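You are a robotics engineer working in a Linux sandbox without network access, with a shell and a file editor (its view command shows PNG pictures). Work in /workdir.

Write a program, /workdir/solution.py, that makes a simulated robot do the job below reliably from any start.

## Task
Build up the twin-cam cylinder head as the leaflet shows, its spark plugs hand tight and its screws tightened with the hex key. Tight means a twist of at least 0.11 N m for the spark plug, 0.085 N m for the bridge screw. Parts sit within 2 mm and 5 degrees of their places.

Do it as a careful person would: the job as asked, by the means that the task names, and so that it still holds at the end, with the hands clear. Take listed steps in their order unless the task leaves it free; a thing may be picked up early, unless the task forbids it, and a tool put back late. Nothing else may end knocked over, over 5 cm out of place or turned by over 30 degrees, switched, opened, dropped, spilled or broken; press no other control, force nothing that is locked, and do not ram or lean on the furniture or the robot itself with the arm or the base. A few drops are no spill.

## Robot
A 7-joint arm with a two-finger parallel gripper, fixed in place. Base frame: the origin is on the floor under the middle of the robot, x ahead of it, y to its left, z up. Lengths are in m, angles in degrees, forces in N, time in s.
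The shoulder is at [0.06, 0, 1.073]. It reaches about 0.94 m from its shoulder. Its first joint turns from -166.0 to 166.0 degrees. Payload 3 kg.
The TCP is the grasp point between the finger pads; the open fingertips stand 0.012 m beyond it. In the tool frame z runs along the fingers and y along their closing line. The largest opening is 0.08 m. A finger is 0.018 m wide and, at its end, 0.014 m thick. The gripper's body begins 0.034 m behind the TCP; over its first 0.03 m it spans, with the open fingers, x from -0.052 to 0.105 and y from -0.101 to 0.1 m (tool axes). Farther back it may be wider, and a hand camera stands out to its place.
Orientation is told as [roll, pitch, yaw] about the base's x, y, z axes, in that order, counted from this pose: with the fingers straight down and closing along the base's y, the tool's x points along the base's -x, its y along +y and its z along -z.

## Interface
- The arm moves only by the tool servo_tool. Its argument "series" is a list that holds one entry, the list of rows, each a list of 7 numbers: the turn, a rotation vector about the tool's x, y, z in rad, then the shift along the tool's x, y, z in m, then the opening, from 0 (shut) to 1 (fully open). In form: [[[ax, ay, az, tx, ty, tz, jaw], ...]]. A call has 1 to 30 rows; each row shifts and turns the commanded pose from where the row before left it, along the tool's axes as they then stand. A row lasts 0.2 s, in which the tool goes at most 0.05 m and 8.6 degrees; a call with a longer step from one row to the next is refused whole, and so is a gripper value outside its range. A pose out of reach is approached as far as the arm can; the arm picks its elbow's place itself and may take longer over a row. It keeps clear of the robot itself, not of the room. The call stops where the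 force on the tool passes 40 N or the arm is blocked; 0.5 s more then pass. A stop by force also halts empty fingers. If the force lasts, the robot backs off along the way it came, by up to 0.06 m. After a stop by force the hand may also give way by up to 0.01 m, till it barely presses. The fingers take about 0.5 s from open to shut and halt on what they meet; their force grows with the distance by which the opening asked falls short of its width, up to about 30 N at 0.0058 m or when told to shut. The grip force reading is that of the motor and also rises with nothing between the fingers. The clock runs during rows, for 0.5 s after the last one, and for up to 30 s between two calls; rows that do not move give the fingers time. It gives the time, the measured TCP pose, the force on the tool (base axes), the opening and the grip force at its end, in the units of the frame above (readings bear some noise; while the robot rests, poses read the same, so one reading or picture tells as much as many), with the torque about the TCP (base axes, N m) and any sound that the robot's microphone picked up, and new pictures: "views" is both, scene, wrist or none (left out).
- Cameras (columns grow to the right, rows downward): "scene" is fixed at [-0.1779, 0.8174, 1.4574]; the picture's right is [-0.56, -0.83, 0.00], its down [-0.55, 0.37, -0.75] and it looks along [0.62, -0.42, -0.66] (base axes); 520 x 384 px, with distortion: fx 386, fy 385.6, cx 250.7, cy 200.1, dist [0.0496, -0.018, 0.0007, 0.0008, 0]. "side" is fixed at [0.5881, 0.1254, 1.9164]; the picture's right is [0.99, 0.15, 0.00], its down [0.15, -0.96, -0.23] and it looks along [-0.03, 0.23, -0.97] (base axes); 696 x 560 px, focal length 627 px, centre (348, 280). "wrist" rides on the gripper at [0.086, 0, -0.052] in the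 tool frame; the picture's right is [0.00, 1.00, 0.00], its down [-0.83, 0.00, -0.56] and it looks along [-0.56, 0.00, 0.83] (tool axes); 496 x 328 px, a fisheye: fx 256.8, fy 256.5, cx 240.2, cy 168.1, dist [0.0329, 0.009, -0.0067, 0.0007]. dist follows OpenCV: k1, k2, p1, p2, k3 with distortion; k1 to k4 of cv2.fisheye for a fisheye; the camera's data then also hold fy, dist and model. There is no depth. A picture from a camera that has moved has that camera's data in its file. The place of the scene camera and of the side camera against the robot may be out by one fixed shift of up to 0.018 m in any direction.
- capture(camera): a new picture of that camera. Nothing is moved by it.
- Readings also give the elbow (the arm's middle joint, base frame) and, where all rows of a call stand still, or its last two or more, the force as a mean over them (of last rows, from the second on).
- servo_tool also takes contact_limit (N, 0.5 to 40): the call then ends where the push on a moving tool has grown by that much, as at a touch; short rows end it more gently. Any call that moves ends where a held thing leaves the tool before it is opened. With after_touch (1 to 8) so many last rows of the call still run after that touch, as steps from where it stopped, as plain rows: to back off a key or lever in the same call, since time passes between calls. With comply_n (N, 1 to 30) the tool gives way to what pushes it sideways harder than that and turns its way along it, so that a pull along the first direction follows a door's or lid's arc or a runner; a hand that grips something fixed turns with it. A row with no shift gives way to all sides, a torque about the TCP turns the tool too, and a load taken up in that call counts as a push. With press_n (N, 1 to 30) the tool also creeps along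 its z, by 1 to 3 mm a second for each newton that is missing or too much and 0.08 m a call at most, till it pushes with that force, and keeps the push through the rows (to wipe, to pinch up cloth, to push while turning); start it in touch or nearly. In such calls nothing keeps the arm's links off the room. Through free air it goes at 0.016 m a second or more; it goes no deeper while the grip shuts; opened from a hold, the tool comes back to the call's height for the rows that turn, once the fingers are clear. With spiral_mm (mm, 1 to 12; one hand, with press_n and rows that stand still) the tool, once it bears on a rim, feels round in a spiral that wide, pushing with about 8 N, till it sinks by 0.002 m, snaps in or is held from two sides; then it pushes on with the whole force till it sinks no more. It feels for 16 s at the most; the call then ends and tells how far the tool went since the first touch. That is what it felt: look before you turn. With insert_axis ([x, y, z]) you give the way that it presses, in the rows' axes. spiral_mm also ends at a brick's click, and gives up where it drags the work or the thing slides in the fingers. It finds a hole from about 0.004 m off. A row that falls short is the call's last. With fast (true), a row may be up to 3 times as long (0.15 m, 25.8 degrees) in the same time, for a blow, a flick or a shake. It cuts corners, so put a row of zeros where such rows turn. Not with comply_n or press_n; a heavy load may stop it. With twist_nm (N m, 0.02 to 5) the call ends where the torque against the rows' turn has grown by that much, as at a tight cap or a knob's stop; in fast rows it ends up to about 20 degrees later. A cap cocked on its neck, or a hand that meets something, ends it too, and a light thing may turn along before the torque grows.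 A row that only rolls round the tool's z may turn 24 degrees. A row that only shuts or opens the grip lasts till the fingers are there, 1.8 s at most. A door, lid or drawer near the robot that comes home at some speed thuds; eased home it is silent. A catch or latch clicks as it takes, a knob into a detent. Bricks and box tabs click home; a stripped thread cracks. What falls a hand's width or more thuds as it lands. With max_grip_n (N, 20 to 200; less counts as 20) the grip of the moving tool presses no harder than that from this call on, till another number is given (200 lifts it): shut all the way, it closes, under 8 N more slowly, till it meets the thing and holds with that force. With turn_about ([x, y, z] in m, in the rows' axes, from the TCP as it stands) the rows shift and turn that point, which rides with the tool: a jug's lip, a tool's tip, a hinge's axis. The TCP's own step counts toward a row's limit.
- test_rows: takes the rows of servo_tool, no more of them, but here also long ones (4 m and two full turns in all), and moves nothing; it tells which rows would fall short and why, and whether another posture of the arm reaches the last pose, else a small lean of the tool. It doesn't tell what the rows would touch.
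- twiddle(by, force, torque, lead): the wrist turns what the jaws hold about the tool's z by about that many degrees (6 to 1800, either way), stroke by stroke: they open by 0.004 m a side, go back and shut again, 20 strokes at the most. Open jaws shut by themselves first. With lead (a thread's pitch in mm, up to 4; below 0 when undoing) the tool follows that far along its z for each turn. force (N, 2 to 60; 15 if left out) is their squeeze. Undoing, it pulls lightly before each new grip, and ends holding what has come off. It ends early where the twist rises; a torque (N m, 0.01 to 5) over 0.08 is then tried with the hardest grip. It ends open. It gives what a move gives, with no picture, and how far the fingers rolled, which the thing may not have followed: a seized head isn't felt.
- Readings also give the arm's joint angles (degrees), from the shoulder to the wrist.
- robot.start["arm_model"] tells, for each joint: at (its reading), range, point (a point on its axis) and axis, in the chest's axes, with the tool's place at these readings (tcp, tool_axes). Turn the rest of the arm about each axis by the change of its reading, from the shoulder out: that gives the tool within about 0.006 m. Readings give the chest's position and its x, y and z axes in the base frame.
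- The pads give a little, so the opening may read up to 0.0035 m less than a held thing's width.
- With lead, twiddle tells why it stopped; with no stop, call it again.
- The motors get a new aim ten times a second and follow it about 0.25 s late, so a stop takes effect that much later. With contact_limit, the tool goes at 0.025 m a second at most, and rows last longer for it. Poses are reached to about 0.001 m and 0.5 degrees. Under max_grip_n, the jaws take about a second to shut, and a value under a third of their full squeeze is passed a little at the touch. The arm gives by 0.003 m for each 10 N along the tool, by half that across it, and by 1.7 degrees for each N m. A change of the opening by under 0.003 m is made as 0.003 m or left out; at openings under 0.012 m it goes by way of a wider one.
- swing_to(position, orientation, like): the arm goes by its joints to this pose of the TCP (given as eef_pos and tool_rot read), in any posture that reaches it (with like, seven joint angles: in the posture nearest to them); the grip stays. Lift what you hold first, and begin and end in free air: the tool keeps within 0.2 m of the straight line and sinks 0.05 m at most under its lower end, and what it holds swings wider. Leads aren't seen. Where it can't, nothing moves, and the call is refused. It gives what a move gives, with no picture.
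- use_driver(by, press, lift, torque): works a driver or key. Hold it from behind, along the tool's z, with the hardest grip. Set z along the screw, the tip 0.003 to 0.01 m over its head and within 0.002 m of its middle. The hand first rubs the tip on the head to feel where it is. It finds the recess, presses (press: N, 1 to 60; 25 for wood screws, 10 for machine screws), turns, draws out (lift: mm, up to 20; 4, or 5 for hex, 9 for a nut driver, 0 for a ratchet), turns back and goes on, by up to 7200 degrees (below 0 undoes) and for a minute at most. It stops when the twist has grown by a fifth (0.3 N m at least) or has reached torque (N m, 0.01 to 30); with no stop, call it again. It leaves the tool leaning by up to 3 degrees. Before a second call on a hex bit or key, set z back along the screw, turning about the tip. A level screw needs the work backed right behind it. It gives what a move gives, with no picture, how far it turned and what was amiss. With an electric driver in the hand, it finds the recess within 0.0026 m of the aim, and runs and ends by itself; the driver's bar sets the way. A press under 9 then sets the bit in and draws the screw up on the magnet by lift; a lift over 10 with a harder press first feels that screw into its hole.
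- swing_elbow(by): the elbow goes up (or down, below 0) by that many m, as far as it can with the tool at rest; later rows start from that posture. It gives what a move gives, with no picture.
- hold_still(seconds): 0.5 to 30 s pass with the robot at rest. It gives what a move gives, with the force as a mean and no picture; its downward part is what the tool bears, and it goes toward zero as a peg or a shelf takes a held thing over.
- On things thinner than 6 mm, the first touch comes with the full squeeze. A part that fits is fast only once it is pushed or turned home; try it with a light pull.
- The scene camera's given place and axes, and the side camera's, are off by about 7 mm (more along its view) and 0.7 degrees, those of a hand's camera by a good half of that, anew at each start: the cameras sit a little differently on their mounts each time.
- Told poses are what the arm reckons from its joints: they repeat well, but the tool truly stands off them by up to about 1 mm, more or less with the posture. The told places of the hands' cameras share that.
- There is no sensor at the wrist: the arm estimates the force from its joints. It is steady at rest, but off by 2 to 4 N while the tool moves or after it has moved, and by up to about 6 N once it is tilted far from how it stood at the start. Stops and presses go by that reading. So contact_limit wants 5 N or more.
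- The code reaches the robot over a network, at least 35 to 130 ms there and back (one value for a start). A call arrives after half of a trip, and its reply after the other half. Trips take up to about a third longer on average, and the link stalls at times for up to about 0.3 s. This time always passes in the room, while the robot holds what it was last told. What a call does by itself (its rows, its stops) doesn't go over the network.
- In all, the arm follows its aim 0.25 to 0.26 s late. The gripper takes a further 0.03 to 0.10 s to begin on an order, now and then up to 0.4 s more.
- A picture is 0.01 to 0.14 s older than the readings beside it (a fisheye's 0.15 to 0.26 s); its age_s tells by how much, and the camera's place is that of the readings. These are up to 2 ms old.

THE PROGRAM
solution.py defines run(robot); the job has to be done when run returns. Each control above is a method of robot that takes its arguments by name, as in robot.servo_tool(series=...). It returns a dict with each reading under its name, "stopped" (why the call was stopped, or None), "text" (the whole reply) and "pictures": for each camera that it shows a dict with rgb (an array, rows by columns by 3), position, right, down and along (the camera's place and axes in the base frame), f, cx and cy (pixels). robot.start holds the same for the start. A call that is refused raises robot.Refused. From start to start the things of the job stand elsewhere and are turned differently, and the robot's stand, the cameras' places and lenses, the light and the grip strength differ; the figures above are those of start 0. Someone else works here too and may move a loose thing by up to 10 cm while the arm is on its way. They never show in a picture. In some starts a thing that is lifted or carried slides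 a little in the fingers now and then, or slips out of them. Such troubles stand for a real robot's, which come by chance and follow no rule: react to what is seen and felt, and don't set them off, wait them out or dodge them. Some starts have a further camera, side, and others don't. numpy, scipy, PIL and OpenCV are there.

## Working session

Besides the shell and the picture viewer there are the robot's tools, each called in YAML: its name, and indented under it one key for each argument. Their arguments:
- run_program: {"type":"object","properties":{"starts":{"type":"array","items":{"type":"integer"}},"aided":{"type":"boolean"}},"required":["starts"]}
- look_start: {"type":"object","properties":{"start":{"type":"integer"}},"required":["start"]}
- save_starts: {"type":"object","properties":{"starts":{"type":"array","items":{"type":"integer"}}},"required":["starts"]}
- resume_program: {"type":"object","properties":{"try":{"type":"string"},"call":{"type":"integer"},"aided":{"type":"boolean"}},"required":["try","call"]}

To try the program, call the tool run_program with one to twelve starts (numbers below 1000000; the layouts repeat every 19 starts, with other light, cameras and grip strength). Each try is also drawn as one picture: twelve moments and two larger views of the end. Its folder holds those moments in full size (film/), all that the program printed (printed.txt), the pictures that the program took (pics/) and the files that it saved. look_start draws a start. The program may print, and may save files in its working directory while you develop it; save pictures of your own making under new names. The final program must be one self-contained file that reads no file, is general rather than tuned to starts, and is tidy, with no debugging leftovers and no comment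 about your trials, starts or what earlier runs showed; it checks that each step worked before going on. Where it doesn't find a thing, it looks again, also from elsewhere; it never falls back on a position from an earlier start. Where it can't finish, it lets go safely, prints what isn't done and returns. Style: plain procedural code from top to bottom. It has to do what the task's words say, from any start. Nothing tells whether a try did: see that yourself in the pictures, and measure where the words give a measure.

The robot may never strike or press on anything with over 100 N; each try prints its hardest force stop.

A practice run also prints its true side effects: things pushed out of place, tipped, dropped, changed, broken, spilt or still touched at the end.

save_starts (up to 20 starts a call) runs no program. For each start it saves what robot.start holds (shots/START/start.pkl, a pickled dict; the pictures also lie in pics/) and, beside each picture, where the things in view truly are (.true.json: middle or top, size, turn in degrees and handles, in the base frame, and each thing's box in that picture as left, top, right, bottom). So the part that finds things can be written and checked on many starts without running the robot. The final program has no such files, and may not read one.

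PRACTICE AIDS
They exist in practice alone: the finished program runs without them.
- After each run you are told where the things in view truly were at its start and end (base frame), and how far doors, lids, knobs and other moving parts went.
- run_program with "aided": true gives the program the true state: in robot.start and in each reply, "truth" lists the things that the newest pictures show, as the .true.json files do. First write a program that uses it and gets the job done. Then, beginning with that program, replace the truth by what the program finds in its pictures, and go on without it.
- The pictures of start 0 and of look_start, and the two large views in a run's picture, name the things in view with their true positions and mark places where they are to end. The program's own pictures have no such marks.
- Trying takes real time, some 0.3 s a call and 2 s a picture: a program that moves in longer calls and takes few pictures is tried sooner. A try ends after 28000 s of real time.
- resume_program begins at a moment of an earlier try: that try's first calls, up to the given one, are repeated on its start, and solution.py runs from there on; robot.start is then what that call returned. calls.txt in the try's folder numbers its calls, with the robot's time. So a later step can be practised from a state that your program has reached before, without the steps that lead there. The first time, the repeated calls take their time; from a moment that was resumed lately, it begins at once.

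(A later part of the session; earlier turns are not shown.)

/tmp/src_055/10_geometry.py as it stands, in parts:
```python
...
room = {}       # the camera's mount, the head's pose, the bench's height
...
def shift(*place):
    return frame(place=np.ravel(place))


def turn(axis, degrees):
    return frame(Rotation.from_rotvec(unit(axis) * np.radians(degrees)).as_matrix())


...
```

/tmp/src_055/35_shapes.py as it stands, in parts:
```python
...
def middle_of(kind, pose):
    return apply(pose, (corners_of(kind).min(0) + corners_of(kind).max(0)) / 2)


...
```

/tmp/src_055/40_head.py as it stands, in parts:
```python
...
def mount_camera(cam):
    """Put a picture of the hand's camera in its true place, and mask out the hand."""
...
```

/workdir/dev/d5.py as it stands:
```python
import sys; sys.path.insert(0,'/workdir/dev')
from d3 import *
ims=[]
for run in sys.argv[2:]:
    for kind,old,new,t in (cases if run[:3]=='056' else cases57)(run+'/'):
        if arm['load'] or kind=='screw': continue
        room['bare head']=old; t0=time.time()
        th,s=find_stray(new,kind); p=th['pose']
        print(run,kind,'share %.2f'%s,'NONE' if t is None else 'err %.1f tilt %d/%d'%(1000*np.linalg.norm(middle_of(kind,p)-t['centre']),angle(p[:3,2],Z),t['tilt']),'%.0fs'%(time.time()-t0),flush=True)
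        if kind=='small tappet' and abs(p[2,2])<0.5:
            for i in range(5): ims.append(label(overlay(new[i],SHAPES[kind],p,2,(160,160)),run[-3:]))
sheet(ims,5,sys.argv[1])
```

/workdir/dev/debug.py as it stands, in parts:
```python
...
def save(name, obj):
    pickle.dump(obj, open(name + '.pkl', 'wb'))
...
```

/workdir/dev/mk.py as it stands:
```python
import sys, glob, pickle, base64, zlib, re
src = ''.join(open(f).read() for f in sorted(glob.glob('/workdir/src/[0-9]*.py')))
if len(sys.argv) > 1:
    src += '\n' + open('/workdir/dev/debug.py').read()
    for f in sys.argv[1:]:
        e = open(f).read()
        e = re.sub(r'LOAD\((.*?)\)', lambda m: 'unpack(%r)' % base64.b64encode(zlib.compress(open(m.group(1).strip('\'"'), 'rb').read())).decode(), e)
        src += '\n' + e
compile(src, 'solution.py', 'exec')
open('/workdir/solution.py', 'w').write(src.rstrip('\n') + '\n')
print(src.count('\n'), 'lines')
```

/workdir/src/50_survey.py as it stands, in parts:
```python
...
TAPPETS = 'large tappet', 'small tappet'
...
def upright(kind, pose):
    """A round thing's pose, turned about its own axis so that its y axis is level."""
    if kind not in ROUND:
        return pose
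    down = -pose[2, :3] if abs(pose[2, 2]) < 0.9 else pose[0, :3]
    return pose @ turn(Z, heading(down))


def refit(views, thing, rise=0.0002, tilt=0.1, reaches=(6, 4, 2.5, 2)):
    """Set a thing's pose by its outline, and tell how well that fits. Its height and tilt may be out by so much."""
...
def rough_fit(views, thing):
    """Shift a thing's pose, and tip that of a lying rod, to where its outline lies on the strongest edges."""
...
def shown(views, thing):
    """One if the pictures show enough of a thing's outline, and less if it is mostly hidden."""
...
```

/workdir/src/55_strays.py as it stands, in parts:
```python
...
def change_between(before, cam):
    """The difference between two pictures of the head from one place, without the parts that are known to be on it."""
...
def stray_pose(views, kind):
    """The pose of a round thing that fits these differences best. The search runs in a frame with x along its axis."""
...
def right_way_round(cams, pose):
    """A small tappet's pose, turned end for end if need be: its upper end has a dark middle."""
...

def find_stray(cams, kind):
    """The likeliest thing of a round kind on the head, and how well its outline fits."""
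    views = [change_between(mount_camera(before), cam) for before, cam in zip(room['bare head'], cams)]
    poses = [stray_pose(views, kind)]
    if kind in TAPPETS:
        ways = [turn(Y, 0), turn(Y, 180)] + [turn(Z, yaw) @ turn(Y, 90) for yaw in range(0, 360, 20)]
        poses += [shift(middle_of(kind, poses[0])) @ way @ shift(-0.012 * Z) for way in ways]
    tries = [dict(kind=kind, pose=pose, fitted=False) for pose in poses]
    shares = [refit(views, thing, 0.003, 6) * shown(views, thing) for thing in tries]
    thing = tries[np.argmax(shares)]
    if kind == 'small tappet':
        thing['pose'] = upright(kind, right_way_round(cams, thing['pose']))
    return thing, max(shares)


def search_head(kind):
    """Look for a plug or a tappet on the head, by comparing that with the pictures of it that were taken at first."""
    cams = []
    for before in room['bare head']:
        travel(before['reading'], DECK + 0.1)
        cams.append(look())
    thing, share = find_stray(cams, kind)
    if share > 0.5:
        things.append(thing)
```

```bash
cd /workdir; python3 - <<'E'
f='src/55_strays.py'
s=open(f).read()
a=s.index('def find_stray'); b=s.index('def search_head')
s=s[:a]+'''def find_stray(cams, kind):
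    """The likeliest plug or tappet on the head, and how well its outline fits."""
    views = [change_between(mount_camera(before), cam) for before, cam in zip(room['bare head'], cams)]
    tries = [dict(kind=kind, pose=stray_pose(views, kind), fitted=False)]
    if kind in TAPPETS:     # its bulk looks much the same whichever way it rests
        lies = [turn(Z, yaw) @ turn(Y, 90) for yaw in range(0, 360, 20)]
        for way in lies + [np.eye(4)] + [turn(Y, 180)] * (kind == 'small tappet'):
            tries.append(dict(tries[0], pose=shift(middle_of(kind, tries[0]['pose'])) @ way @ shift(-0.012 * Z)))
            rough_fit(views, tries[-1])
    shares = [refit(views, thing, 0.003, 6, (4, 4, 2.5, 2)) * shown(views, thing) for thing in tries]
    thing = tries[np.argmax(shares)]
    if kind == 'small tappet':
        thing['pose'] = upright(kind, right_way_round(cams, thing['pose']))
    return thing, max(shares)


'''+s[b:]
open(f,'w').write(s)
E
awk 'length>120' src/*; cd dev; export OMP_NUM_THREADS=1 OPENBLAS_NUM_THREADS=1
(timeout 270 python3 d5.py /tmp/a.png 059_start{261,273,260,266} > /tmp/o59 2>&1 & timeout 270 python3 d5.py /tmp/b.png 056_start{261,264,265} 057_start{266,267}  > /tmp/o57 2>&1; wait); cat /tmp/o59 /tmp/o57
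```

```text
059_start261 large tappet share 0.18 NONE 9s
059_start261 small tappet share 0.76 err 0.4 tilt 1/0 10s
059_start261 small tappet share 0.25 NONE 10s
059_start261 small tappet share 0.63 err 0.7 tilt 90/90 10s
059_start273 large tappet share 0.40 NONE 9s
059_start273 small tappet share 0.81 err 0.4 tilt 1/0 10s
059_start273 small tappet share 0.23 NONE 11s
059_start273 small tappet share 0.71 err 0.8 tilt 90/90 10s
059_start260 plug share 0.79 err 0.6 tilt 90/91 4s
059_start260 large tappet share 0.30 NONE 9s
059_start260 small tappet share 0.69 err 0.9 tilt 177/180 10s
059_start260 small tappet share 0.63 err 1.4 tilt 178/180 10s
059_start260 small tappet share 0.24 NONE 10s
059_start260 small tappet share 0.85 err 0.7 tilt 0/0 10s
059_start266 plug share 0.83 err 0.7 tilt 90/91 5s
059_start266 large tappet share 0.23 NONE 8s
059_start266 small tappet share 0.74 err 1.0 tilt 1/0 9s
059_start266 small tappet share 0.14 NONE 9s
059_start266 small tappet share 0.69 err 1.0 tilt 90/90 10s
056_start261 plug share 0.70 err 0.9 tilt 0/0 5s
056_start261 large tappet share 0.58 err 1.0 tilt 1/0 8s
056_start261 small tappet share 0.57 err 0.4 tilt 94/90 9s
056_start261 large tappet share 0.65 err 0.8 tilt 2/0 8s
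056_start261 plug share 0.83 err 0.7 tilt 90/91 5s
056_start264 plug share 0.75 err 1.4 tilt 0/0 5s
056_start264 large tappet share 0.33 err 46.7 tilt 92/0 8s
056_start264 small tappet share 0.35 err 7.4 tilt 10/0 9s
056_start264 large tappet share 0.57 err 0.7 tilt 2/0 9s
056_start264 plug share 0.81 err 1.1 tilt 0/0 5s
056_start265 plug share 0.89 err 0.8 tilt 90/90 5s
056_start265 large tappet share 0.71 err 0.8 tilt 1/0 8s
056_start265 small tappet share 0.66 err 0.6 tilt 90/91 9s
056_start265 large tappet share 0.35 err 52.6 tilt 70/116 8s
056_start265 plug share 0.80 err 0.2 tilt 89/90 5s
057_start266 plug share 0.74 err 1.6 tilt 0/0 5s
057_start266 plug share 0.85 err 1.3 tilt 90/91 5s
057_start266 large tappet share 0.69 err 1.0 tilt 1/0 9s
057_start266 large tappet share 0.73 err 1.0 tilt 67/66 9s
057_start266 small tappet share 0.68 err 0.7 tilt 178/180 10s
057_start267 plug share 0.86 err 0.2 tilt 90/91 4s
057_start267 large tappet share 0.59 err 1.0 tilt 1/0 8s
057_start267 large tappet share 0.63 err 0.5 tilt 1/0 8s
057_start267 small tappet share 0.69 err 0.3 tilt 0/0 9s
057_start267 small tappet share 0.67 err 0.5 tilt 89/90 9s
```

```bash
cd /workdir; export OMP_NUM_THREADS=1 OPENBLAS_NUM_THREADS=1; python3 dev/mk.py; cp solution.py /tmp/solution_060.py; rm -rf /tmp/src_060; cp -r src /tmp/src_060; (cd dev; timeout 170 python3 fake.py 3 2>&1 | tail -5 | cut -c1-200); cmp solution.py /tmp/solution_060.py && echo clean; diff /tmp/solution_055.py solution.py | grep -v "^> *$" | cut -c1-130 | grep -v -E "^(---|[0-9])" | head -150
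```

```text
2559 lines
3 81 s: plu (4s) DRAG3 plug [  40. -115.] [ 57. -19.] 21 plu~ down [-403.  -50.] plu lar lar lar lar sma sma sma sma inl stow inl exh bri bri scr scr~ down [-380. -124.] scr scr~ down [-380. -124.] sc
clean
>     room['bare head'] = cams[1:6]
<     return kind in missing() and all(np.linalg.norm(middle_of(kind, pose) - middle_of(kind, other['pose'])) > 0.01
<                                      for other in of_kind(kind))
>     """Whether a thing of this kind is missing and could lie there: not inside the head, nor where another one does."""
>     middle = middle_of(kind, pose)
>     x, y, z = apply(inverse(room['head']), middle)
>     return (kind in missing() and (abs(x) > 0.094 or abs(y) > 0.067 or z > -0.02)
>             and all(np.linalg.norm(middle - middle_of(kind, other['pose'])) > 0.01 for other in of_kind(kind)))
> def best_rated(poses, rate, chance):
>     """Try poses at random near these places, ever closer to the best ones so far."""
>     for spread in (3, 3, *np.geomspace(1, 0.04, 12)):
>         poses = chance.choice(poses, 6000)
>         poses[:, :3, :3] @= Rotation.from_rotvec(spread * chance.normal(0, (3, 0.5, 0.5), (6000, 3))).as_matrix()
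>         poses[:, :3, 3] += chance.normal(0, 0.005 * min(spread, 1), (6000, 3))
>         poses = poses[np.argsort(-rate(poses))[:100]]
>     return poses[0]
<     if not len(poses):
<         return None
<     for spread in (3, 3, *np.geomspace(1, 0.04, 12)):
<         poses = chance.choice(poses, 6000)
<         poses[:, :3, :3] @= Rotation.from_rotvec(spread * chance.normal(0, (3, 0.5, 0.5), (6000, 3))).as_matrix()
<         poses[:, :3, 3] += chance.normal(0, 0.005 * min(spread, 1), (6000, 3))
>     def rate(poses):
<         scores = votes(cams, RED, poses, handle) + 0.5 * votes(cams, BLACK, poses, shaft) - 100 * sunk
<         poses = poses[np.argsort(-scores)[:100]]
<     return poses[0]
>         return votes(cams, RED, poses, handle) + 0.5 * votes(cams, BLACK, poses, shaft) - 100 * sunk
>     return best_rated(poses, rate, chance) if len(poses) else None
> # ---------------------------------------------------------------- finding what has fallen on to the head
> def on_head(thing):
>     x, y, z = apply(inverse(room['head']), middle_of(thing['kind'], thing['pose']))
>     return abs(x) < 0.13 and abs(y) < 0.1 and z > -0.01
> def change_between(before, cam):
>     """The difference between two pictures of the head from one place, without the parts that are known to be on it."""
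>     pixels = np.indices(cam['clear'].shape)[::-1].transpose(1, 2, 0)
>     pixels = project(before, on_level(cam, pixels, room['head'][2, 3]))
>     old, new = sample(before['rgb'], pixels) + 20, cam['rgb'] + 20
>     clear = cam['clear'] * (sample(before['clear'], pixels) > 0.99)
>     for thing in filter(on_head, things):
>         clear[covered(cam, thing['kind'], thing['pose'], 3)] = 0
>     old *= np.median((new / old)[covered(cam, 'head', room['head'], 0) & (clear > 0)], 0)
>     changed = np.clip(np.abs(cv2.GaussianBlur(np.log(new / old), (0, 0), 1)).max(2) / 0.2 - 0.2, 0, 1)
>     return dict(cam, rgb=new - old, clear=clear, colours=(changed * clear)[..., None])
> def stray_pose(views, kind):
>     """The pose of a round thing that fits these differences best. The search runs in a frame with x along its axis."""
>     middle, backdrop = middle_of(kind, np.eye(4)), [box((-60, -200, -200), (-50, 200, 200), STEEL)]
>     marks = outline_of(SHAPES[kind], middle + 0.15 * X, Z, [(backdrop, np.eye(4))])
>     marks, within = marks[::1 + len(marks) // 70], turn(Y, 90) @ shift(-middle)
>     points, lowest = 0.8 * apply(within, marks[::2, :3]), room['head'][2, 3] + 0.6 * corners_of(kind)[:, 0].max()
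>     def rate(poses):
>         scores = 0.1 * votes(views, 0, poses, points) - 500 * np.maximum(lowest - poses[:, 2, 3], 0)
>         for view in views:
>             _, y, z = np.einsum('nij,ni->jn', poses[:, :3, :3], view['pose'][:3, 3] - poses[:, :3, 3])
>             facing = poses.copy()
>             facing[:, :3, :3] @= Rotation.from_rotvec(np.arctan2(y, -z)[:, None] * X).as_matrix()
>             scores += edge_strength(view, marks, facing @ within).mean(1)
>         return scores
>     spots = apply(room['head'], np.mgrid[-100:101:5, -80:81:5, 5:60:5].reshape(3, -1).T / 1000)
>     places = np.array([shift(spot) for spot in spots])
>     places = places[np.argsort(-votes(views, 0, places, np.clip(points, -0.008, 0.008)))[:300]]
>     pose = best_rated(places, rate, np.random.default_rng(0))
>     return pose @ turn(Z, 180 * (kind == 'large tappet' and pose[2, 0] < 0)) @ within       # its ends look alike
> def right_way_round(cams, pose):
>     """A small tappet's pose, turned end for end if need be: its upper end has a dark middle."""
>     rings, agreement = [ring_marks(np.zeros(3), r, LIGHTER, 12)[:, :3] for r in (0.0115, 0.005)], 0
>     for cam in cams:
>         facing = unit(apply(inverse(pose), cam['pose'][:3, 3]))[2]
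>         end = pose @ shift(0, 0, 0.024 * (facing > 0))
>         rim, middle = (np.median(sample(cam['rgb'], project(cam, apply(end, ring[None])))) for ring in rings)
>         agreement += facing if middle < 0.7 * rim else -facing
>     return pose if agreement > 0 else pose @ lying(0.024, 180)
> def find_stray(cams, kind):
>     """The likeliest plug or tappet on the head, and how well its outline fits."""
>     views = [change_between(mount_camera(before), cam) for before, cam in zip(room['bare head'], cams)]
>     tries = [dict(kind=kind, pose=stray_pose(views, kind), fitted=False)]
>     if kind in TAPPETS:     # its bulk looks much the same whichever way it rests
>         lies = [turn(Z, yaw) @ turn(Y, 90) for yaw in range(0, 360, 20)]
>         for way in lies + [np.eye(4)] + [turn(Y, 180)] * (kind == 'small tappet'):
>             tries.append(dict(tries[0], pose=shift(middle_of(kind, tries[0]['pose'])) @ way @ shift(-0.012 * Z)))
>             rough_fit(views, tries[-1])
>     shares = [refit(views, thing, 0.003, 6, (4, 4, 2.5, 2)) * shown(views, thing) for thing in tries]
>     thing = tries[np.argmax(shares)]
>     if kind == 'small tappet':
>         thing['pose'] = upright(kind, right_way_round(cams, thing['pose']))
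>     return thing, max(shares)
> def search_head(kind):
>     """Look for a plug or a tappet on the head, by comparing that with the pictures of it that were taken at first."""
>     cams = []
>     for before in room['bare head']:
>         travel(before['reading'], DECK + 0.1)
>         cams.append(look())
>     thing, share = find_stray(cams, kind)
>     if share > 0.5:
>         things.append(thing)
>         if thing['kind'] in missing() and thing['kind'] in ('plug', *TAPPETS) and not arm['load']:
>             search_head(thing['kind'])
< def on_head(thing):
<     x, y, z = apply(inverse(room['head']), middle_of(thing['kind'], thing['pose']))
<     return abs(x) < 0.13 and abs(y) < 0.1 and z > -0.01
< 
< 
>         if on_head(thing):      # there it is looked for with an empty hand
>             put_aside()
>             return find_again(thing)
```

run_program:
  starts: [276,277,278,279,280,281]

```text
start 276: the program ran to its end; ended at 2377 s after 636 calls; force stops 0; side effects: none; picture: runs/060_start276/film.png
truly, at the start (base frame, m): large tappet middle [0.908, 0.156, 0.752], turned -150.0 degrees; large tappet middle [0.661, 0.338, 0.752], turned 156.0 degrees; large tappet middle [0.576, 0.028, 0.752], turned -129.0 degrees; large tappet middle [0.54, -0.09, 0.752], turned 99.0 degrees; small tappet middle [0.487, 0.097, 0.752], turned 34.0 degrees; small tappet middle [0.559, -0.026, 0.752], turned 169.0 degrees; small tappet middle [0.572, 0.091, 0.752], turned -32.0 degrees; small tappet middle [0.539, 0.215, 0.752], turned 82.0 degrees; inlet camshaft middle [0.671, 0.163, 0.776], turned -74.0 degrees; exhaust camshaft middle [0.749, 0.18, 0.776], turned -74.0 degrees; bearing bridge middle [0.816, -0.252, 0.749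], turned -104.0 degrees; bearing bridge middle [0.76, -0.333, 0.749], turned -64.0 degrees; spark plug middle [0.641, -0.293, 0.75], turned 2.0 degrees; spark plug middle [0.584, -0.19, 0.75], turned -23.0 degrees; bridge screw middle [0.597, -0.586, 0.744], turned -122.0 degrees; bridge screw middle [0.709, -0.259, 0.744], turned -62.0 degrees
truly, at the end (base frame, m): large tappet middle [0.753, -0.159, 0.819], turned -69.0 degrees; large tappet middle [0.753, -0.04, 0.819], turned -66.0 degrees; large tappet middle [0.753, -0.125, 0.819], turned -140.0 degrees; large tappet middle [0.753, -0.076, 0.819], turned 159.0 degrees; small tappet middle [0.667, -0.125, 0.819], turned 43.0 degrees; small tappet middle [0.667, -0.04, 0.819], turned 136.0 degrees; small tappet middle [0.667, -0.159, 0.819], turned 8.0 degrees; small tappet middle [0.667, -0.076, 0.819], turned 92.0 degrees; inlet camshaft middle [0.753, -0.086, 0.844], turned -90.0 degrees; exhaust camshaft middle [0.667, -0.092, 0.844], turned -90.0 degrees; bearing bridge middle [0.71, -0.188, 0.853], turned 90.0 degrees; bearing bridge middle [0.71, -0.012, 0.853], turned 90.0 degrees; spark plug middle [0.71, -0.058, 0.848], turned -20.0 degrees; spark plug middle [0.71, -0.142, 0.848], turned 170.0 degrees; bridge screw middle [0.646, -0.188, 0.853], turned -109.0 degrees; bridge screw middle [0.774, -0.188, 0.853], turned -113.0 degrees

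start 277: the program ran to its end; ended at 2531 s after 681 calls; force stops 0; side effects: none; picture: runs/060_start277/film.png
truly, at the start (base frame, m): large tappet middle [0.372, 0.334, 0.752], turned -62.0 degrees; large tappet middle [0.119, 0.493, 0.752], turned 177.0 degrees; large tappet middle [0.126, 0.662, 0.752], turned -102.0 degrees; large tappet middle [0.281, 0.471, 0.752], turned -101.0 degrees; small tappet middle [0.179, 0.517, 0.752], turned -17.0 degrees; small tappet middle [0.5, 0.606, 0.752], turned -177.0 degrees; small tappet middle [0.228, 0.44, 0.752], turned 95.0 degrees; small tappet middle [0.396, 0.257, 0.752], turned 3.0 degrees; inlet camshaft middle [0.302, 0.561, 0.776], turned -51.0 degrees; exhaust camshaft middle [0.368, 0.607, 0.776], turned -51.0 degrees; bearing bridge middle [0.713, 0.324, 0.749], turned -19.0 degrees; bearing bridge middle [0.811, 0.266, 0.749], turned 110.0 degrees; spark plug middle [0.448, 0.202, 0.75], turned -81.0 degrees; spark plug middle [0.513, 0.244, 0.75], turned -118.0 degrees; bridge screw middle [0.426, 0.3, 0.744], turned -89.0 degrees; bridge screw middle [0.792, 0.006, 0.744], turned -178.0 degrees
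truly, at the end (base frame, m): large tappet middle [0.526, 0.469, 0.819], turned -117.0 degrees; large tappet middle [0.585, 0.409, 0.819], turned -117.0 degrees; large tappet middle [0.55, 0.444, 0.819], turned -17.0 degrees; large tappet middle [0.61, 0.385, 0.819], turned 24.0 degrees; small tappet middle [0.465, 0.408, 0.819], turned -7.0 degrees; small tappet middle [0.524, 0.349, 0.819], turned -12.0 degrees; small tappet middle [0.549, 0.324, 0.819], turned 111.0 degrees; small tappet middle [0.49, 0.383, 0.819], turned 0.0 degrees; inlet camshaft middle [0.558, 0.436, 0.844], turned -45.0 degrees; exhaust camshaft middle [0.501, 0.371, 0.844], turned -45.0 degrees; bearing bridge middle [0.6, 0.334, 0.853], turned -45.0 degrees; bearing bridge middle [0.475, 0.458, 0.853], turned 135.0 degrees; spark plug middle [0.508, 0.426, 0.848], turned -68.0 degrees; spark plug middle [0.567, 0.367, 0.848], turned -145.0 degrees; bridge screw middle [0.645, 0.379, 0.853], turned -88.0 degrees; bridge screw middle [0.52, 0.504, 0.853], turned -27.0 degrees

start 278: the program ran to its end; ended at 2579 s after 670 calls; force stops 2, the hardest at 40 N; side effects: none; picture: runs/060_start278/film.png
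truly, at the start (base frame, m): large tappet middle [0.216, 0.418, 0.752], turned 61.0 degrees; large tappet middle [0.178, 0.554, 0.752], turned 26.0 degrees; large tappet middle [0.153, 0.638, 0.752], turned -10.0 degrees; large tappet middle [0.616, 0.522, 0.752], turned -113.0 degrees; small tappet middle [0.303, 0.416, 0.752], turned -176.0 degrees; small tappet middle [0.323, 0.323, 0.752], turned -178.0 degrees; small tappet middle [0.53, 0.617, 0.752], turned -99.0 degrees; small tappet middle [0.29, 0.477, 0.752], turned 169.0 degrees; inlet camshaft middle [0.322, 0.574, 0.776], turned -52.0 degrees; exhaust camshaft middle [0.388, 0.618, 0.776], turned -52.0 degrees; bearing bridge middle [0.692, 0.427, 0.749], turned -154.0 degrees; bearing bridge middle [0.535, 0.091, 0.749], turned 57.0 degrees; spark plug middle [0.64, 0.317, 0.752], turned -83.0 degrees; spark plug middle [0.467, 0.181, 0.75], turned 142.0 degrees; bridge screw middle [0.4, 0.331, 0.744], turned -152.0 degrees; bridge screw middle [0.632, -0.03, 0.744], turned -89.0 degrees
truly, at the end (base frame, m): large tappet middle [0.525, 0.468, 0.819], turned 65.0 degrees; large tappet middle [0.585, 0.409, 0.819], turned -19.0 degrees; large tappet middle [0.55, 0.444, 0.819], turned 136.0 degrees; large tappet middle [0.609, 0.384, 0.819], turned 131.0 degrees; small tappet middle [0.524, 0.349, 0.819], turned 0.0 degrees; small tappet middle [0.465, 0.408, 0.819], turned -164.0 degrees; small tappet middle [0.549, 0.324, 0.819], turned -22.0 degrees; small tappet middle [0.49, 0.383, 0.819], turned -56.0 degrees; inlet camshaft middle [0.558, 0.436, 0.844], turned -45.0 degrees; exhaust camshaft middle [0.501, 0.371, 0.844], turned -45.0 degrees; bearing bridge middle [0.6, 0.334, 0.853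], turned -45.0 degrees; bearing bridge middle [0.475, 0.459, 0.853], turned 135.0 degrees; spark plug middle [0.567, 0.367, 0.848], turned -90.0 degrees; spark plug middle [0.508, 0.426, 0.848], turned 52.0 degrees; bridge screw middle [0.645, 0.379, 0.853], turned -116.0 degrees; bridge screw middle [0.43, 0.413, 0.853], turned -104.0 degrees
Trying again: the plug has slipped out of the fingers

start 279: the program ran to its end; ended at 2364 s after 615 calls; force stops 0; side effects: none; picture: runs/060_start279/film.png
truly, at the start (base frame, m): large tappet middle [0.489, 0.507, 0.752], turned 161.0 degrees; large tappet middle [0.156, 0.441, 0.752], turned -132.0 degrees; large tappet middle [0.272, 0.236, 0.752], turned -39.0 degrees; large tappet middle [0.066, 0.529, 0.752], turned -6.0 degrees; small tappet middle [-0.007, 0.488, 0.752], turned -30.0 degrees; small tappet middle [0.288, 0.652, 0.752], turned 153.0 degrees; small tappet middle [0.27, 0.352, 0.752], turned -64.0 degrees; small tappet middle [0.186, 0.322, 0.752], turned 42.0 degrees; inlet camshaft middle [0.196, 0.508, 0.776], turned -41.0 degrees; exhaust camshaft middle [0.253, 0.564, 0.776], turned -41.0 degrees; bearing bridge middle [0.6, 0.164, 0.749], turned 7.0 degrees; bearing bridge middle [0.763, 0.198, 0.749], turned 9.0 degrees; spark plug middle [0.376, 0.13, 0.75], turned 29.0 degrees; spark plug middle [0.512, -0.039, 0.75], turned 42.0 degrees; bridge screw middle [0.402, 0.174, 0.744], turned -170.0 degrees; bridge screw middle [0.667, 0.102, 0.744], turned 83.0 degrees
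truly, at the end (base frame, m): large tappet middle [0.539, 0.314, 0.819], turned 94.0 degrees; large tappet middle [0.48, 0.373, 0.819], turned 3.0 degrees; large tappet middle [0.514, 0.339, 0.819], turned 36.0 degrees; large tappet middle [0.455, 0.398, 0.819], turned -71.0 degrees; small tappet middle [0.394, 0.337, 0.819], turned 34.0 degrees; small tappet middle [0.454, 0.278, 0.819], turned -53.0 degrees; small tappet middle [0.419, 0.313, 0.819], turned 120.0 degrees; small tappet middle [0.478, 0.253, 0.819], turned -84.0 degrees; inlet camshaft middle [0.488, 0.365, 0.844], turned -45.0 degrees; exhaust camshaft middle [0.43, 0.301, 0.844], turned -45.0 degrees; bearing bridge middle [0.529, 0.263, 0.853], turned -45.0 degrees; bearing bridge middle [0.405, 0.388, 0.853], turned 135.0 degrees; spark plug middle [0.437, 0.355, 0.848], turned 176.0 degrees; spark plug middle [0.496, 0.296, 0.848], turned -162.0 degrees; bridge screw middle [0.574, 0.309, 0.853], turned -107.0 degrees; bridge screw middle [0.45, 0.433, 0.853], turned -117.0 degrees

start 280: the program ran to its end; ended at 2981 s after 856 calls; force stops 1, the hardest at 40 N; side effects: none; picture: runs/060_start280/film.png
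truly, at the start (base frame, m): large tappet middle [0.393, 0.581, 0.752], turned 96.0 degrees; large tappet middle [0.35, 0.314, 0.752], turned 71.0 degrees; large tappet middle [0.341, 0.741, 0.752], turned -120.0 degrees; large tappet middle [0.339, 0.528, 0.752], turned 64.0 degrees; small tappet middle [0.405, 0.7, 0.752], turned -10.0 degrees; small tappet middle [0.704, 0.561, 0.752], turned 20.0 degrees; small tappet middle [0.383, 0.419, 0.752], turned 115.0 degrees; small tappet middle [0.355, 0.625, 0.752], turned -1.0 degrees; inlet camshaft middle [0.532, 0.618, 0.776], turned -85.0 degrees; exhaust camshaft middle [0.612, 0.619, 0.776], turned -85.0 degrees; bearing bridge middle [0.394, -0.196, 0.749], turned 85.0 degrees; bearing bridge middle [0.701, -0.012, 0.749], turned 163.0 degrees; spark plug middle [0.619, 0.112, 0.75], turned -174.0 degrees; spark plug middle [0.387, 0.211, 0.75], turned 90.0 degrees; bridge screw middle [0.718, 0.235, 0.744], turned 21.0 degrees; bridge screw middle [0.481, 0.136, 0.744], turned -171.0 degrees
truly, at the end (base frame, m): large tappet middle [0.603, 0.324, 0.819], turned -22.0 degrees; large tappet middle [0.603, 0.359, 0.819], turned 30.0 degrees; large tappet middle [0.603, 0.241, 0.819], turned -132.0 degrees; large tappet middle [0.603, 0.275, 0.819], turned 164.0 degrees; small tappet middle [0.517, 0.36, 0.819], turned -86.0 degrees; small tappet middle [0.517, 0.241, 0.819], turned 123.0 degrees; small tappet middle [0.517, 0.275, 0.819], turned -176.0 degrees; small tappet middle [0.517, 0.325, 0.819], turned -63.0 degrees; inlet camshaft middle [0.603, 0.313, 0.844], turned -90.0 degrees; exhaust camshaft middle [0.517, 0.308, 0.844], turned -90.0 degrees; bearing bridge middle [0.56, 0.212,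 0.853], turned -90.0 degrees; bearing bridge middle [0.56, 0.388, 0.853], turned 90.0 degrees; spark plug middle [0.56, 0.342, 0.848], turned -114.0 degrees; spark plug middle [0.56, 0.258, 0.848], turned -79.0 degrees; bridge screw middle [0.624, 0.212, 0.853], turned -105.0 degrees; bridge screw middle [0.624, 0.388, 0.853], turned -64.0 degrees
Trying again: the plug has slipped out of the fingers
Trying again: the small tappet has slipped out of the fingers
Trying again: the small tappet has slipped out of the fingers
Trying again: the screw has slipped out of the fingers

start 281: the program ran to its end; ended at 2560 s after 725 calls; force stops 1, the hardest at 83 N; side effects: none; picture: runs/060_start281/film.png
truly, at the start (base frame, m): large tappet middle [0.45, 0.129, 0.752], turned 5.0 degrees; large tappet middle [0.526, 0.06, 0.752], turned 159.0 degrees; large tappet middle [0.538, 0.231, 0.752], turned 114.0 degrees; large tappet middle [0.545, 0.175, 0.752], turned -140.0 degrees; small tappet middle [0.482, -0.075, 0.752], turned 13.0 degrees; small tappet middle [0.5, 0.329, 0.752], turned 117.0 degrees; small tappet middle [0.583, 0.088, 0.752], turned -8.0 degrees; small tappet middle [0.429, -0.251, 0.752], turned 40.0 degrees; inlet camshaft middle [0.645, 0.134, 0.776], turned -89.0 degrees; exhaust camshaft middle [0.83, 0.197, 0.758], turned -94.0 degrees; bearing bridge middle [0.499, -0.196, 0.749], turned 11.0 degrees; bearing bridge middle [0.732, -0.396, 0.749], turned -63.0 degrees; spark plug middle [0.447, -0.446, 0.75], turned -159.0 degrees; spark plug middle [0.61, -0.399, 0.75], turned 8.0 degrees; bridge screw middle [0.659, -0.304, 0.744], turned -163.0 degrees; bridge screw middle [0.83, -0.143, 0.744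], turned -78.0 degrees
truly, at the end (base frame, m): large tappet middle [0.703, -0.09, 0.819], turned -4.0 degrees; large tappet middle [0.703, -0.125, 0.819], turned -32.0 degrees; large tappet middle [0.703, -0.209, 0.819], turned 174.0 degrees; large tappet middle [0.703, -0.174, 0.819], turned 161.0 degrees; small tappet middle [0.617, -0.21, 0.819], turned -57.0 degrees; small tappet middle [0.617, -0.09, 0.819], turned 177.0 degrees; small tappet middle [0.617, -0.174, 0.819], turned 18.0 degrees; small tappet middle [0.617, -0.126, 0.819], turned 60.0 degrees; inlet camshaft middle [0.703, -0.136, 0.844], turned -90.0 degrees; exhaust camshaft middle [0.617, -0.142, 0.844], turned -90.0 degrees; bearing bridge middle [0.66, -0.238, 0.853], turned -90.0 degrees; bearing bridge middle [0.66, -0.062, 0.853], turned -90.0 degrees; spark plug middle [0.66, -0.108, 0.848], turned -6.0 degrees; spark plug middle [0.66, -0.192, 0.848], turned 174.0 degrees; bridge screw middle [0.724, -0.062, 0.853], turned -82.0 degrees; bridge screw middle [0.724, -0.238, 0.853], turned -44.0 degrees
Not done: the inlet cam is not known to lie as it should
Not done: the exhaust cam is not known to lie as it should
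```

```bash
cd /workdir; cat runs/060_start281/printed.txt | head; grep -v -E "^[0-9]+ [0-9.]+ s servo_tool$" runs/060_start281/calls.txt | cut -c1-150 | tr '\n' ';' | cut -c1-2500; echo; tail -32 runs/060_start281/calls.txt | tr '\n' ';'; ls runs/060_start281/pics | grep png | tail -16 | tr '\n' ' '; sed -n 61,175p src/80_job.py; python3 - <<'E'
from PIL import Image
import glob
ws=sorted(glob.glob('runs/060_start281/pics/*wrist.png'))[-12:]
W=Image.new('RGB',(496*4,328*3))
for j,f in enumerate(ws): W.paste(Image.open(f).convert('RGB'),(496*(j%4),328*(j//4)))
W.save('/tmp/a.png')
E
```

```text
Not done: the inlet cam is not known to lie as it should
Not done: the exhaust cam is not known to lie as it should
73 250.5 s twiddle;74 310.1 s twiddle;116 468.5 s twiddle;117 531.8 s twiddle;483 1325.9 s swing_elbow;565 1560.6 s use_driver;566 1612.7 s use_driver;567 1646.4 s use_driver;573 1730.5 s use_driver;574 1783.9 s use_driver;575 1809.0 s use_driver;584 1887.1 s use_driver;585 1933.8 s use_driver;586 1968.4 s use_driver;595 2041.6 s use_driver;596 2090.8 s use_driver;597 2138.0 s use_driver;598 2144.3 s use_driver;

694 2438.0 s servo_tool;695 2439.1 s servo_tool;696 2449.7 s servo_tool;697 2450.7 s servo_tool;698 2454.9 s servo_tool;699 2455.9 s servo_tool;700 2462.1 s servo_tool;701 2463.1 s servo_tool;702 2469.9 s servo_tool;703 2472.5 s servo_tool;704 2473.5 s servo_tool;705 2484.2 s servo_tool;706 2485.2 s servo_tool;707 2489.4 s servo_tool;708 2490.5 s servo_tool;709 2496.6 s servo_tool;710 2497.7 s servo_tool;711 2504.4 s servo_tool;712 2507.0 s servo_tool;713 2508.0 s servo_tool;714 2519.4 s servo_tool;715 2520.5 s servo_tool;716 2524.7 s servo_tool;717 2525.7 s servo_tool;718 2531.9 s servo_tool;719 2532.9 s servo_tool;720 2539.7 s servo_tool;721 2542.3 s servo_tool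;722 2543.3 s servo_tool;723 2554.8 s servo_tool;724 2555.8 s servo_tool;725 2559.7 s servo_tool;746_wrist.png 748_wrist.png 751_wrist.png 753_wrist.png 755_wrist.png 757_wrist.png 760_wrist.png 762_wrist.png 764_wrist.png 766_wrist.png 770_wrist.png 772_wrist.png 774_wrist.png 776_wrist.png 779_wrist.png 781_wrist.png def second_look(thing, seat, cams=None):
    """The same from several sides. If the thing is not in its seat, this finds where it is."""
    cams, tries = cams or pictures_of(middle_of(thing['kind'], seat), 0.2, 3), []
    for height in (0, 0.005, 0.01):
        thing['pose'] = upright(thing['kind'], shift(0, 0, height) @ seat)
        refit(cams, thing, 0.003, 5, (9, 6, 4))
        if thing['kind'] in CAMS:
            fit_roll(cams, thing, range(-60, 61, 15))
        tries.append((refit(cams, thing, 0.001, 2), thing['pose']))
    share, thing['pose'] = max(tries, key=lambda item: item[0])
    if share < 0.4 and not thing['fitted']:
        find_again(thing)
    return share >= 0.4 and is_seated(thing, seat, cams)


def press_home(thing, seat):
    """Press a thing down with the shut fingertips. Tells how far over its seat it stands; below zero if not felt."""
    thing['pose'] = seat
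    costs, tools = grip_costs(thing['kind'], seat, (PRESS,), surroundings(thing))
    tool = arm['aim'] = tools[costs.argmin()]
    travel(shift(0, 0, 0.04) @ tool)
    set_jaws(0)
    move(shift(0, 0, 0.02) @ tool)
    high = lower(shift(0, 0, -0.003) @ tool, 8) - 0.003
    if high > 0.0015:
        push_down(22)
        high = arm['pose'][2, 3] - tool[2, 3]
    rise(0.04)
    return high


def tighten_plug(plug, seat):
    """Screw a plug in with the fingers; tells whether it has come tight at its seat's height."""
    top = posture(apply(seat, 0.064 * Z), 45)
    travel(shift(0, 0, 0.04) @ top)
    set_jaws(0.04)
    lower(top)
    for _ in range(6):
        stopped = call('twiddle', by=1800, force=15, torque=0.2, lead=1.25)['stopped']
        if stopped:
            break
    set_jaws(0.04)
    rise(0.05)
    return bool(stopped) and (sits(plug, seat) or second_look(plug, seat))


def place(kind, seat, drop, depth):
    """Put a part of this kind into its seat, unless one that has been lost has fallen in by itself."""
    thing = dict(kind=kind, pose=seat, fitted=True)
    if kind in missing() and second_look(thing, seat) and (kind not in TAPPETS or press_home(thing, seat) > -0.0015):
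        things.append(thing)
        thing['fitted'] = False
    else:
        tool = fetch(kind, shift(0, 0, drop) @ seat)
        thing = arm['load']
        insert(tool, depth)
    return thing


def lobe_contrast(cam, kind, pose):
    """How plainly a picture shows the noses of a camshaft's lobes where this pose puts them, on any background."""
    marks = outline_of(SHAPES[kind], apply(inverse(pose), cam['pose'][:3, 3]))
    noses = marks[(abs(marks[:, 0]) < 0.07) & (np.hypot(marks[:, 1], marks[:, 2]) > 0.016) & (abs(marks[:, 3]) < 0.5)]
    if not len(noses):
        return 0.0
    return np.max([edge_strength(cam, np.hstack([noses[:, :6], np.tile(change, (len(noses), 1))]), pose[None])
                   for change in (LIGHTER, -LIGHTER, WARMER, -WARMER)], 0).mean()


def gauge_roll(thing, seat, cams):
    """How far a camshaft is rolled: roughly known by its lobes, and finely by the twenty teeth of its sprocket."""
    kind, roll = thing['kind'], heading((inverse(seat) @ thing['pose'])[1:3, 1])
    cam = pictures_of(apply(seat, -0.112 * X), 0.14, 1, seat[:3, :3] @ (1, 0, -0.6))[0]
    rims = circle(0.0243, 120) + grid(0.0015, 0.0015, 0.0003).reshape(-1, 1, 3)[..., :2]
    pixels = project(cam, apply(seat, np.insert(rims, 0, -0.112, axis=2)))
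    light = hues(sample(cam['rgb'], pixels))[2]
    ripple = np.clip(light - gaussian_filter1d(light, 3, mode='wrap'), -0.15, 0.15) * sample(cam['clear'], pixels)
    wave = max(ripple @ np.exp(2j * np.pi * np.arange(120) / 6), key=abs)
    if abs(wave) > 3:
        steps = wrap(np.angle(wave, deg=True) + 20 * (TEETH[kind] - roll)) / 20 + np.array([0, -18, 18])
        roll += max(steps, key=lambda step: sum(lobe_contrast(view, kind, thing['pose'] @ turn(X, step))
                                                for view in cams + [cam]))
    thing['pose'] = seat @ turn(X, roll)
    return roll


def roll_back(thing, seat):
    """Turn a camshaft that lies in its bearings till its lobes stand as they should."""
    plan, pose = best_pick([thing], grip_costs(thing['kind'], seat, (FIT,), surroundings(thing))[0]), thing['pose']
    if np.isfinite(plan['cost']) and approach(thing, plan['tool'], GRIPS[thing['kind']][plan['number']]['opening']):
        grasp(thing, plan['number'])
        send(rows_along([shift(0, 0, 0.001) @ seat @ inverse(pose) @ arm['pose']]) + still())
        let_go()


def confirm(thing, seat):
    """Whether a part that has just been put in sits as it should."""
    if thing['kind'] in RODS:
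        return sits(thing, seat) or second_look(thing, seat)
    if thing['kind'] not in CAMS:
        high = press_home(thing, seat)
        if high < -0.0015:
            find_again(thing)
            return False
        return high < 0.0015 or second_look(thing, seat)
    for _ in range(4):
        cams = pictures_of(middle_of(thing['kind'], seat), 0.2, 3)
        if not second_look(thing, seat, cams):
            break
        if abs(gauge_roll(thing, seat, cams)) < 3:
            return True
        roll_back(thing, seat)
    return False
```

View /tmp/a.png

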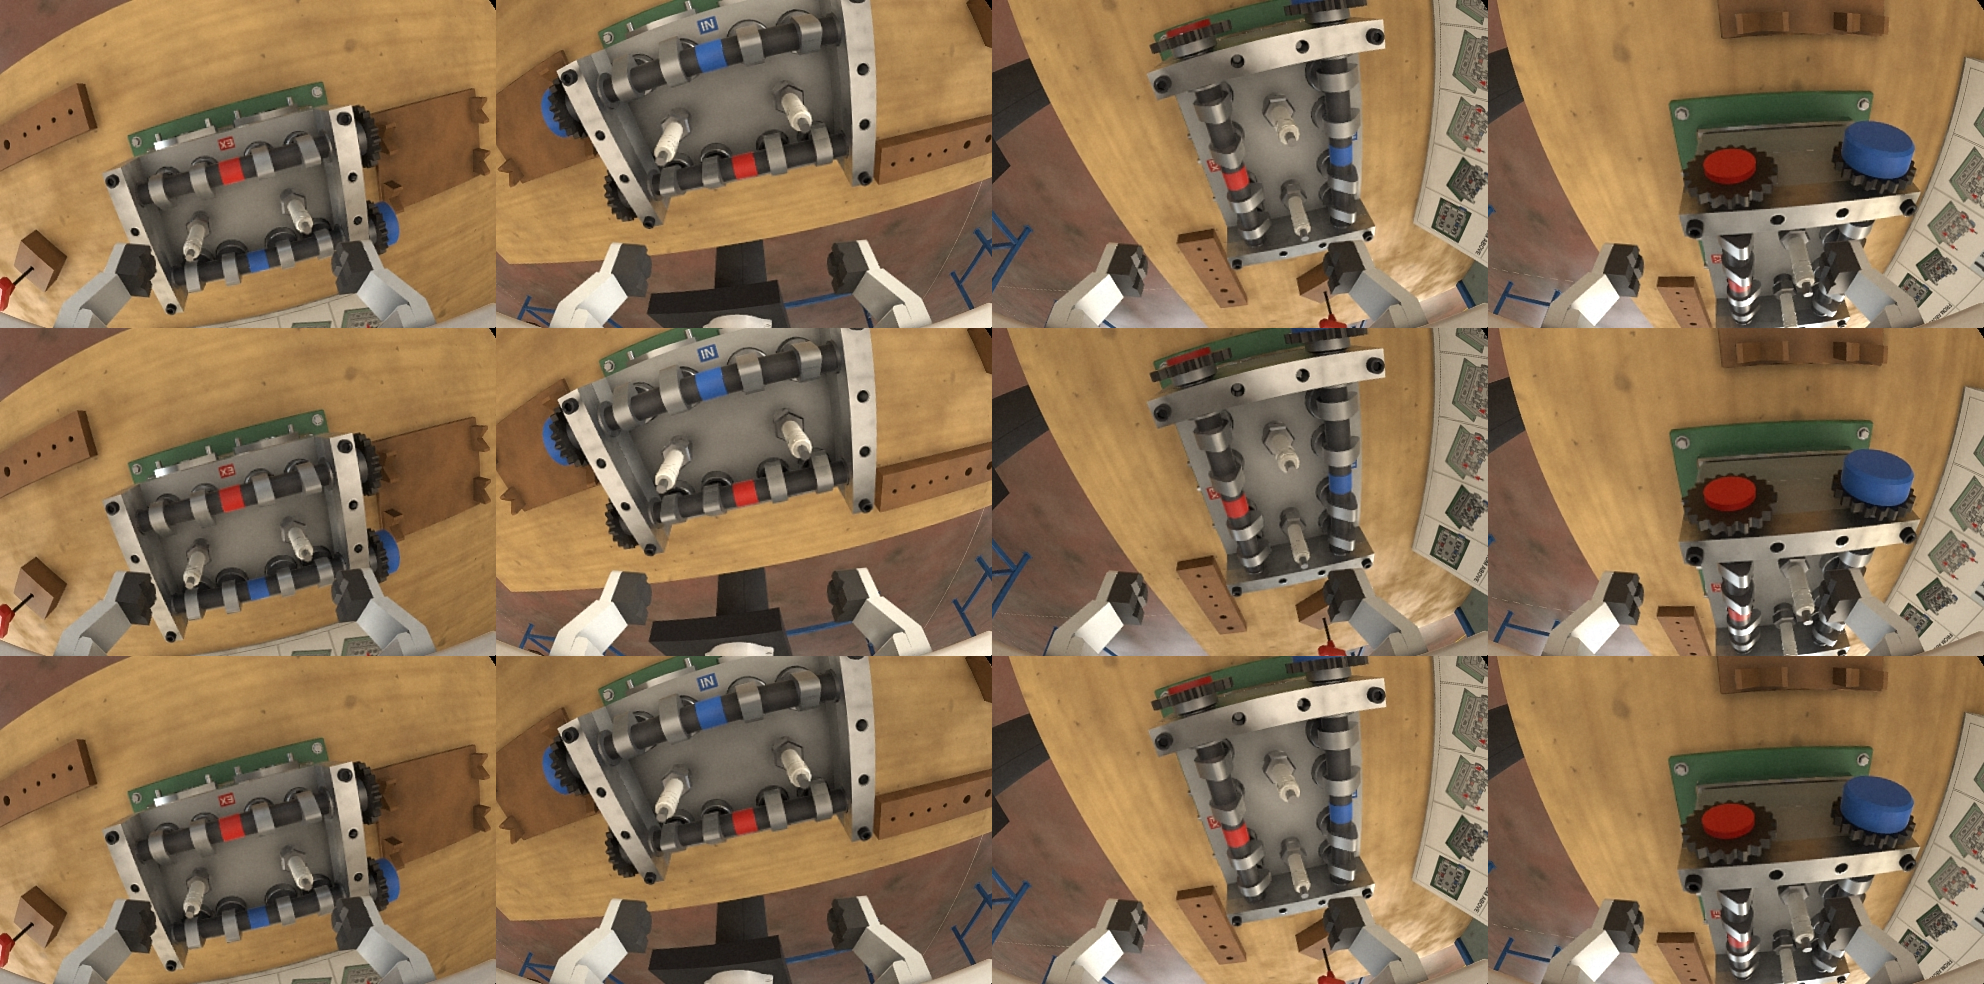

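```bash
cd /workdir; grep -l "json" dev/*.py | tr '\n' ' '; echo; cat $(ls -t $(grep -l "wrist.json\|\.json" dev/t3??.py) | head -1) | head -40; sed -n 282,330p src/80_job.py; sed -n 44,70p src/45_find_head.py; cat runs/060_start281/pics/781_wrist.json | tr -d '\n ' | cut -c1-700; echo; grep -n -A16 "^def cam_grips\|^def camshaft_grips" src/60_plan.py; grep -n "cam" src/60_plan.py | head -20;  grep -n -A32 "^def grip_costs" src/60_plan.py;  sed -n 307,322p src/70_handle.py
```

```text
dev/exp_key.py dev/rec.py dev/t61.py dev/t62.py dev/t96.py dev/truth.py 


def report():
    for kind in dict.fromkeys(part[0] for part in PARTS):
        short = STOCK[kind][0] - len(fitted(kind))
        slack = sum(not thing.get('tight') for thing in fitted(kind)) if kind in RODS else 0
        if short or slack:
            print('Not done: %s, %d not fitted and %d not known to be tight' % (kind, short, slack))
    if 'key yaw' not in room or not key_is_home():
        print('Not done: the key is not known to be back in its stand')


def attempt(step, *arguments):
    """Whether a step could be carried through."""
    try:
        step(*arguments)
        return True
    except Exception as reason:
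        print('Stopped:', reason)
        return False


def run(robot):
    start_up(robot)
    if attempt(prepare):
        attempt(build)
        attempt(persist, return_key)
        attempt(check_camshafts)
    if not attempt(persist, wind_up) and arm['load']:
        attempt(lower, shift(0, 0, room['bench'] - arm['pose'][2, 3]) @ arm['pose'])
        attempt(let_go)
    report()

def find_head():
    bench, mount = room['bench'], room['mount']
    for guess in map(spot_green_plate, glances()):
        if guess is not None:
            travel(viewpoint(guess, 0.32, 0, -10), 0.21)
            cam = look()
            score, room['head'] = match_deck(cam, guess)
            if score > 0.4 and measure_head(cam):
                things.append(dict(kind='head', pose=room['head'], fitted=True))
                return
            room.update(bench=bench, mount=mount)
            del room['head']
    raise Lost('the cylinder head is not to be found')
{"position":[0.6221,0.0378,0.9582],"right":[0.9976,-0.0696,0.0038],"down":[-0.0595,-0.822,0.5665],"along":[-0.0363,-0.5653,-0.8241],"f":256.8,"cx":240.2,"cy":168.1,"fy":256.5,"dist":[0.0329,0.009,-0.0067,0.0007],"model":"fisheye","age_s":0.237}

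201:def cam_grips(balance):
202-    """Grips on a camshaft. The farther from its point of balance it is held, the sooner it tips in the fingers."""
203-    stations = [(-42, z, 0, 17.6, z / 2 + 1, FIT) for z in (-2, 0, 1.5)] + [(-6, -3.5, 0, 17.6, 0, FIT)]
204-    stations += [(1 if slant > 20 else -4, 0, slant, 17.6, 1 + abs(slant) / 15, FIT) for slant in (0, -15, 15, -30, 30)]
205-    stations += [(42, 0, 0, 17.6, 5, DRAG), (-88, 0, 0, 22, 5, DRAG), (-86, 0, -20, 22, 5, DRAG)]
206-    stations += [(90, 0, slant, 22, 5, DRAG) for slant in (20, 0, -20, -40)]
207-    across = [g for x, z, slant, width, cost, use in stations for roll in (*range(0, 360, 6), -9, -15)
208-              for g in grip((x, 0, z), Y, slanted(slant), width,
209-                            cost + 7 * (abs(x - balance) > 30 and use == FIT), use, turn(X, roll))]
210-    on_lobes = [(roll, 4, DRAG) for roll in range(-180, 180, 10)] + [(roll, 25, CARRY) for roll in range(-40, 41, 10)]
211-    return across + [g for roll, cost, use in on_lobes
212-                     for g in grip((0, 0, 18.3), X, -Z, 61.4, cost, use, turn(X, roll))]
213-
214-
215-def bridge_grips(side, use):
216-    return ([g for at in (0, -14, 14, -26, 26, -45, 45, -62, 62) for slant in SLANTS
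217-             for g in grip((0, at, 3.5 + corner(slant)), X, slanted(slant, Y), 18, abs(at) / 12 + abs(slant) / 30,
201:def cam_grips(balance):
202:    """Grips on a camshaft. The farther from its point of balance it is held, the sooner it tips in the fingers."""
251:    'inlet cam': cam_grips(-44),
252:    'exhaust cam': cam_grips(-22),
259:    """Those grips in which the thing keeps clear of the hand's body, and the camera sees the tip of an upright key."""
288:def grip_costs(kind, pose, uses, maps, wanted=True):
289-    """For each grip on a thing in this pose, its cost and the tool's pose. Only wanted grips with these uses count."""
290-    poses, openings, costs, use = (np.array([g[key] for g in GRIPS[kind]])
291-                                   for key in ('pose', 'opening', 'cost', 'use'))
292-    tools = likenesses(kind, levelled(kind, pose))[:, None] @ poses
293-    tried = np.zeros(tools.shape[:2], bool) | (np.isin(use, uses) & wanted)
294-    table = np.full(tried.shape, np.inf)
295-    table[tried] = tool_costs(tools[tried], np.broadcast_to(openings, tried.shape)[tried], maps)
296-    return table.min(0) + costs, tools[table.argmin(0), np.arange(len(costs))]
def best_pick(candidates, to_go):
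    """The cheapest way to take one of these things, given what each grip costs from there on."""
    best = dict(cost=np.inf)
    for aslant in (False, True):
        for thing in candidates:
            slope = outward(thing) if aslant else (0, 0)
            way, maps = room['head'][:3, :3] @ (*slope, 1), surroundings(thing, slope)
            costs, tools = grip_costs(thing['kind'], thing['pose'], (FIT, CARRY), maps, np.isfinite(to_go))
            some = np.flatnonzero(np.isfinite(costs))
            if aslant and len(some):
                costs[some[~solve_joints(stand_off(tools[some], way))[1]]] = np.inf
            n = np.argmin(costs + to_go)
            if costs[n] + to_go[n] < best['cost']:
                best = dict(cost=costs[n] + to_go[n], thing=thing, number=n, tool=tools[n], way=way)
        if np.isfinite(best['cost']):
            breakcat: runs: Is a directory
```

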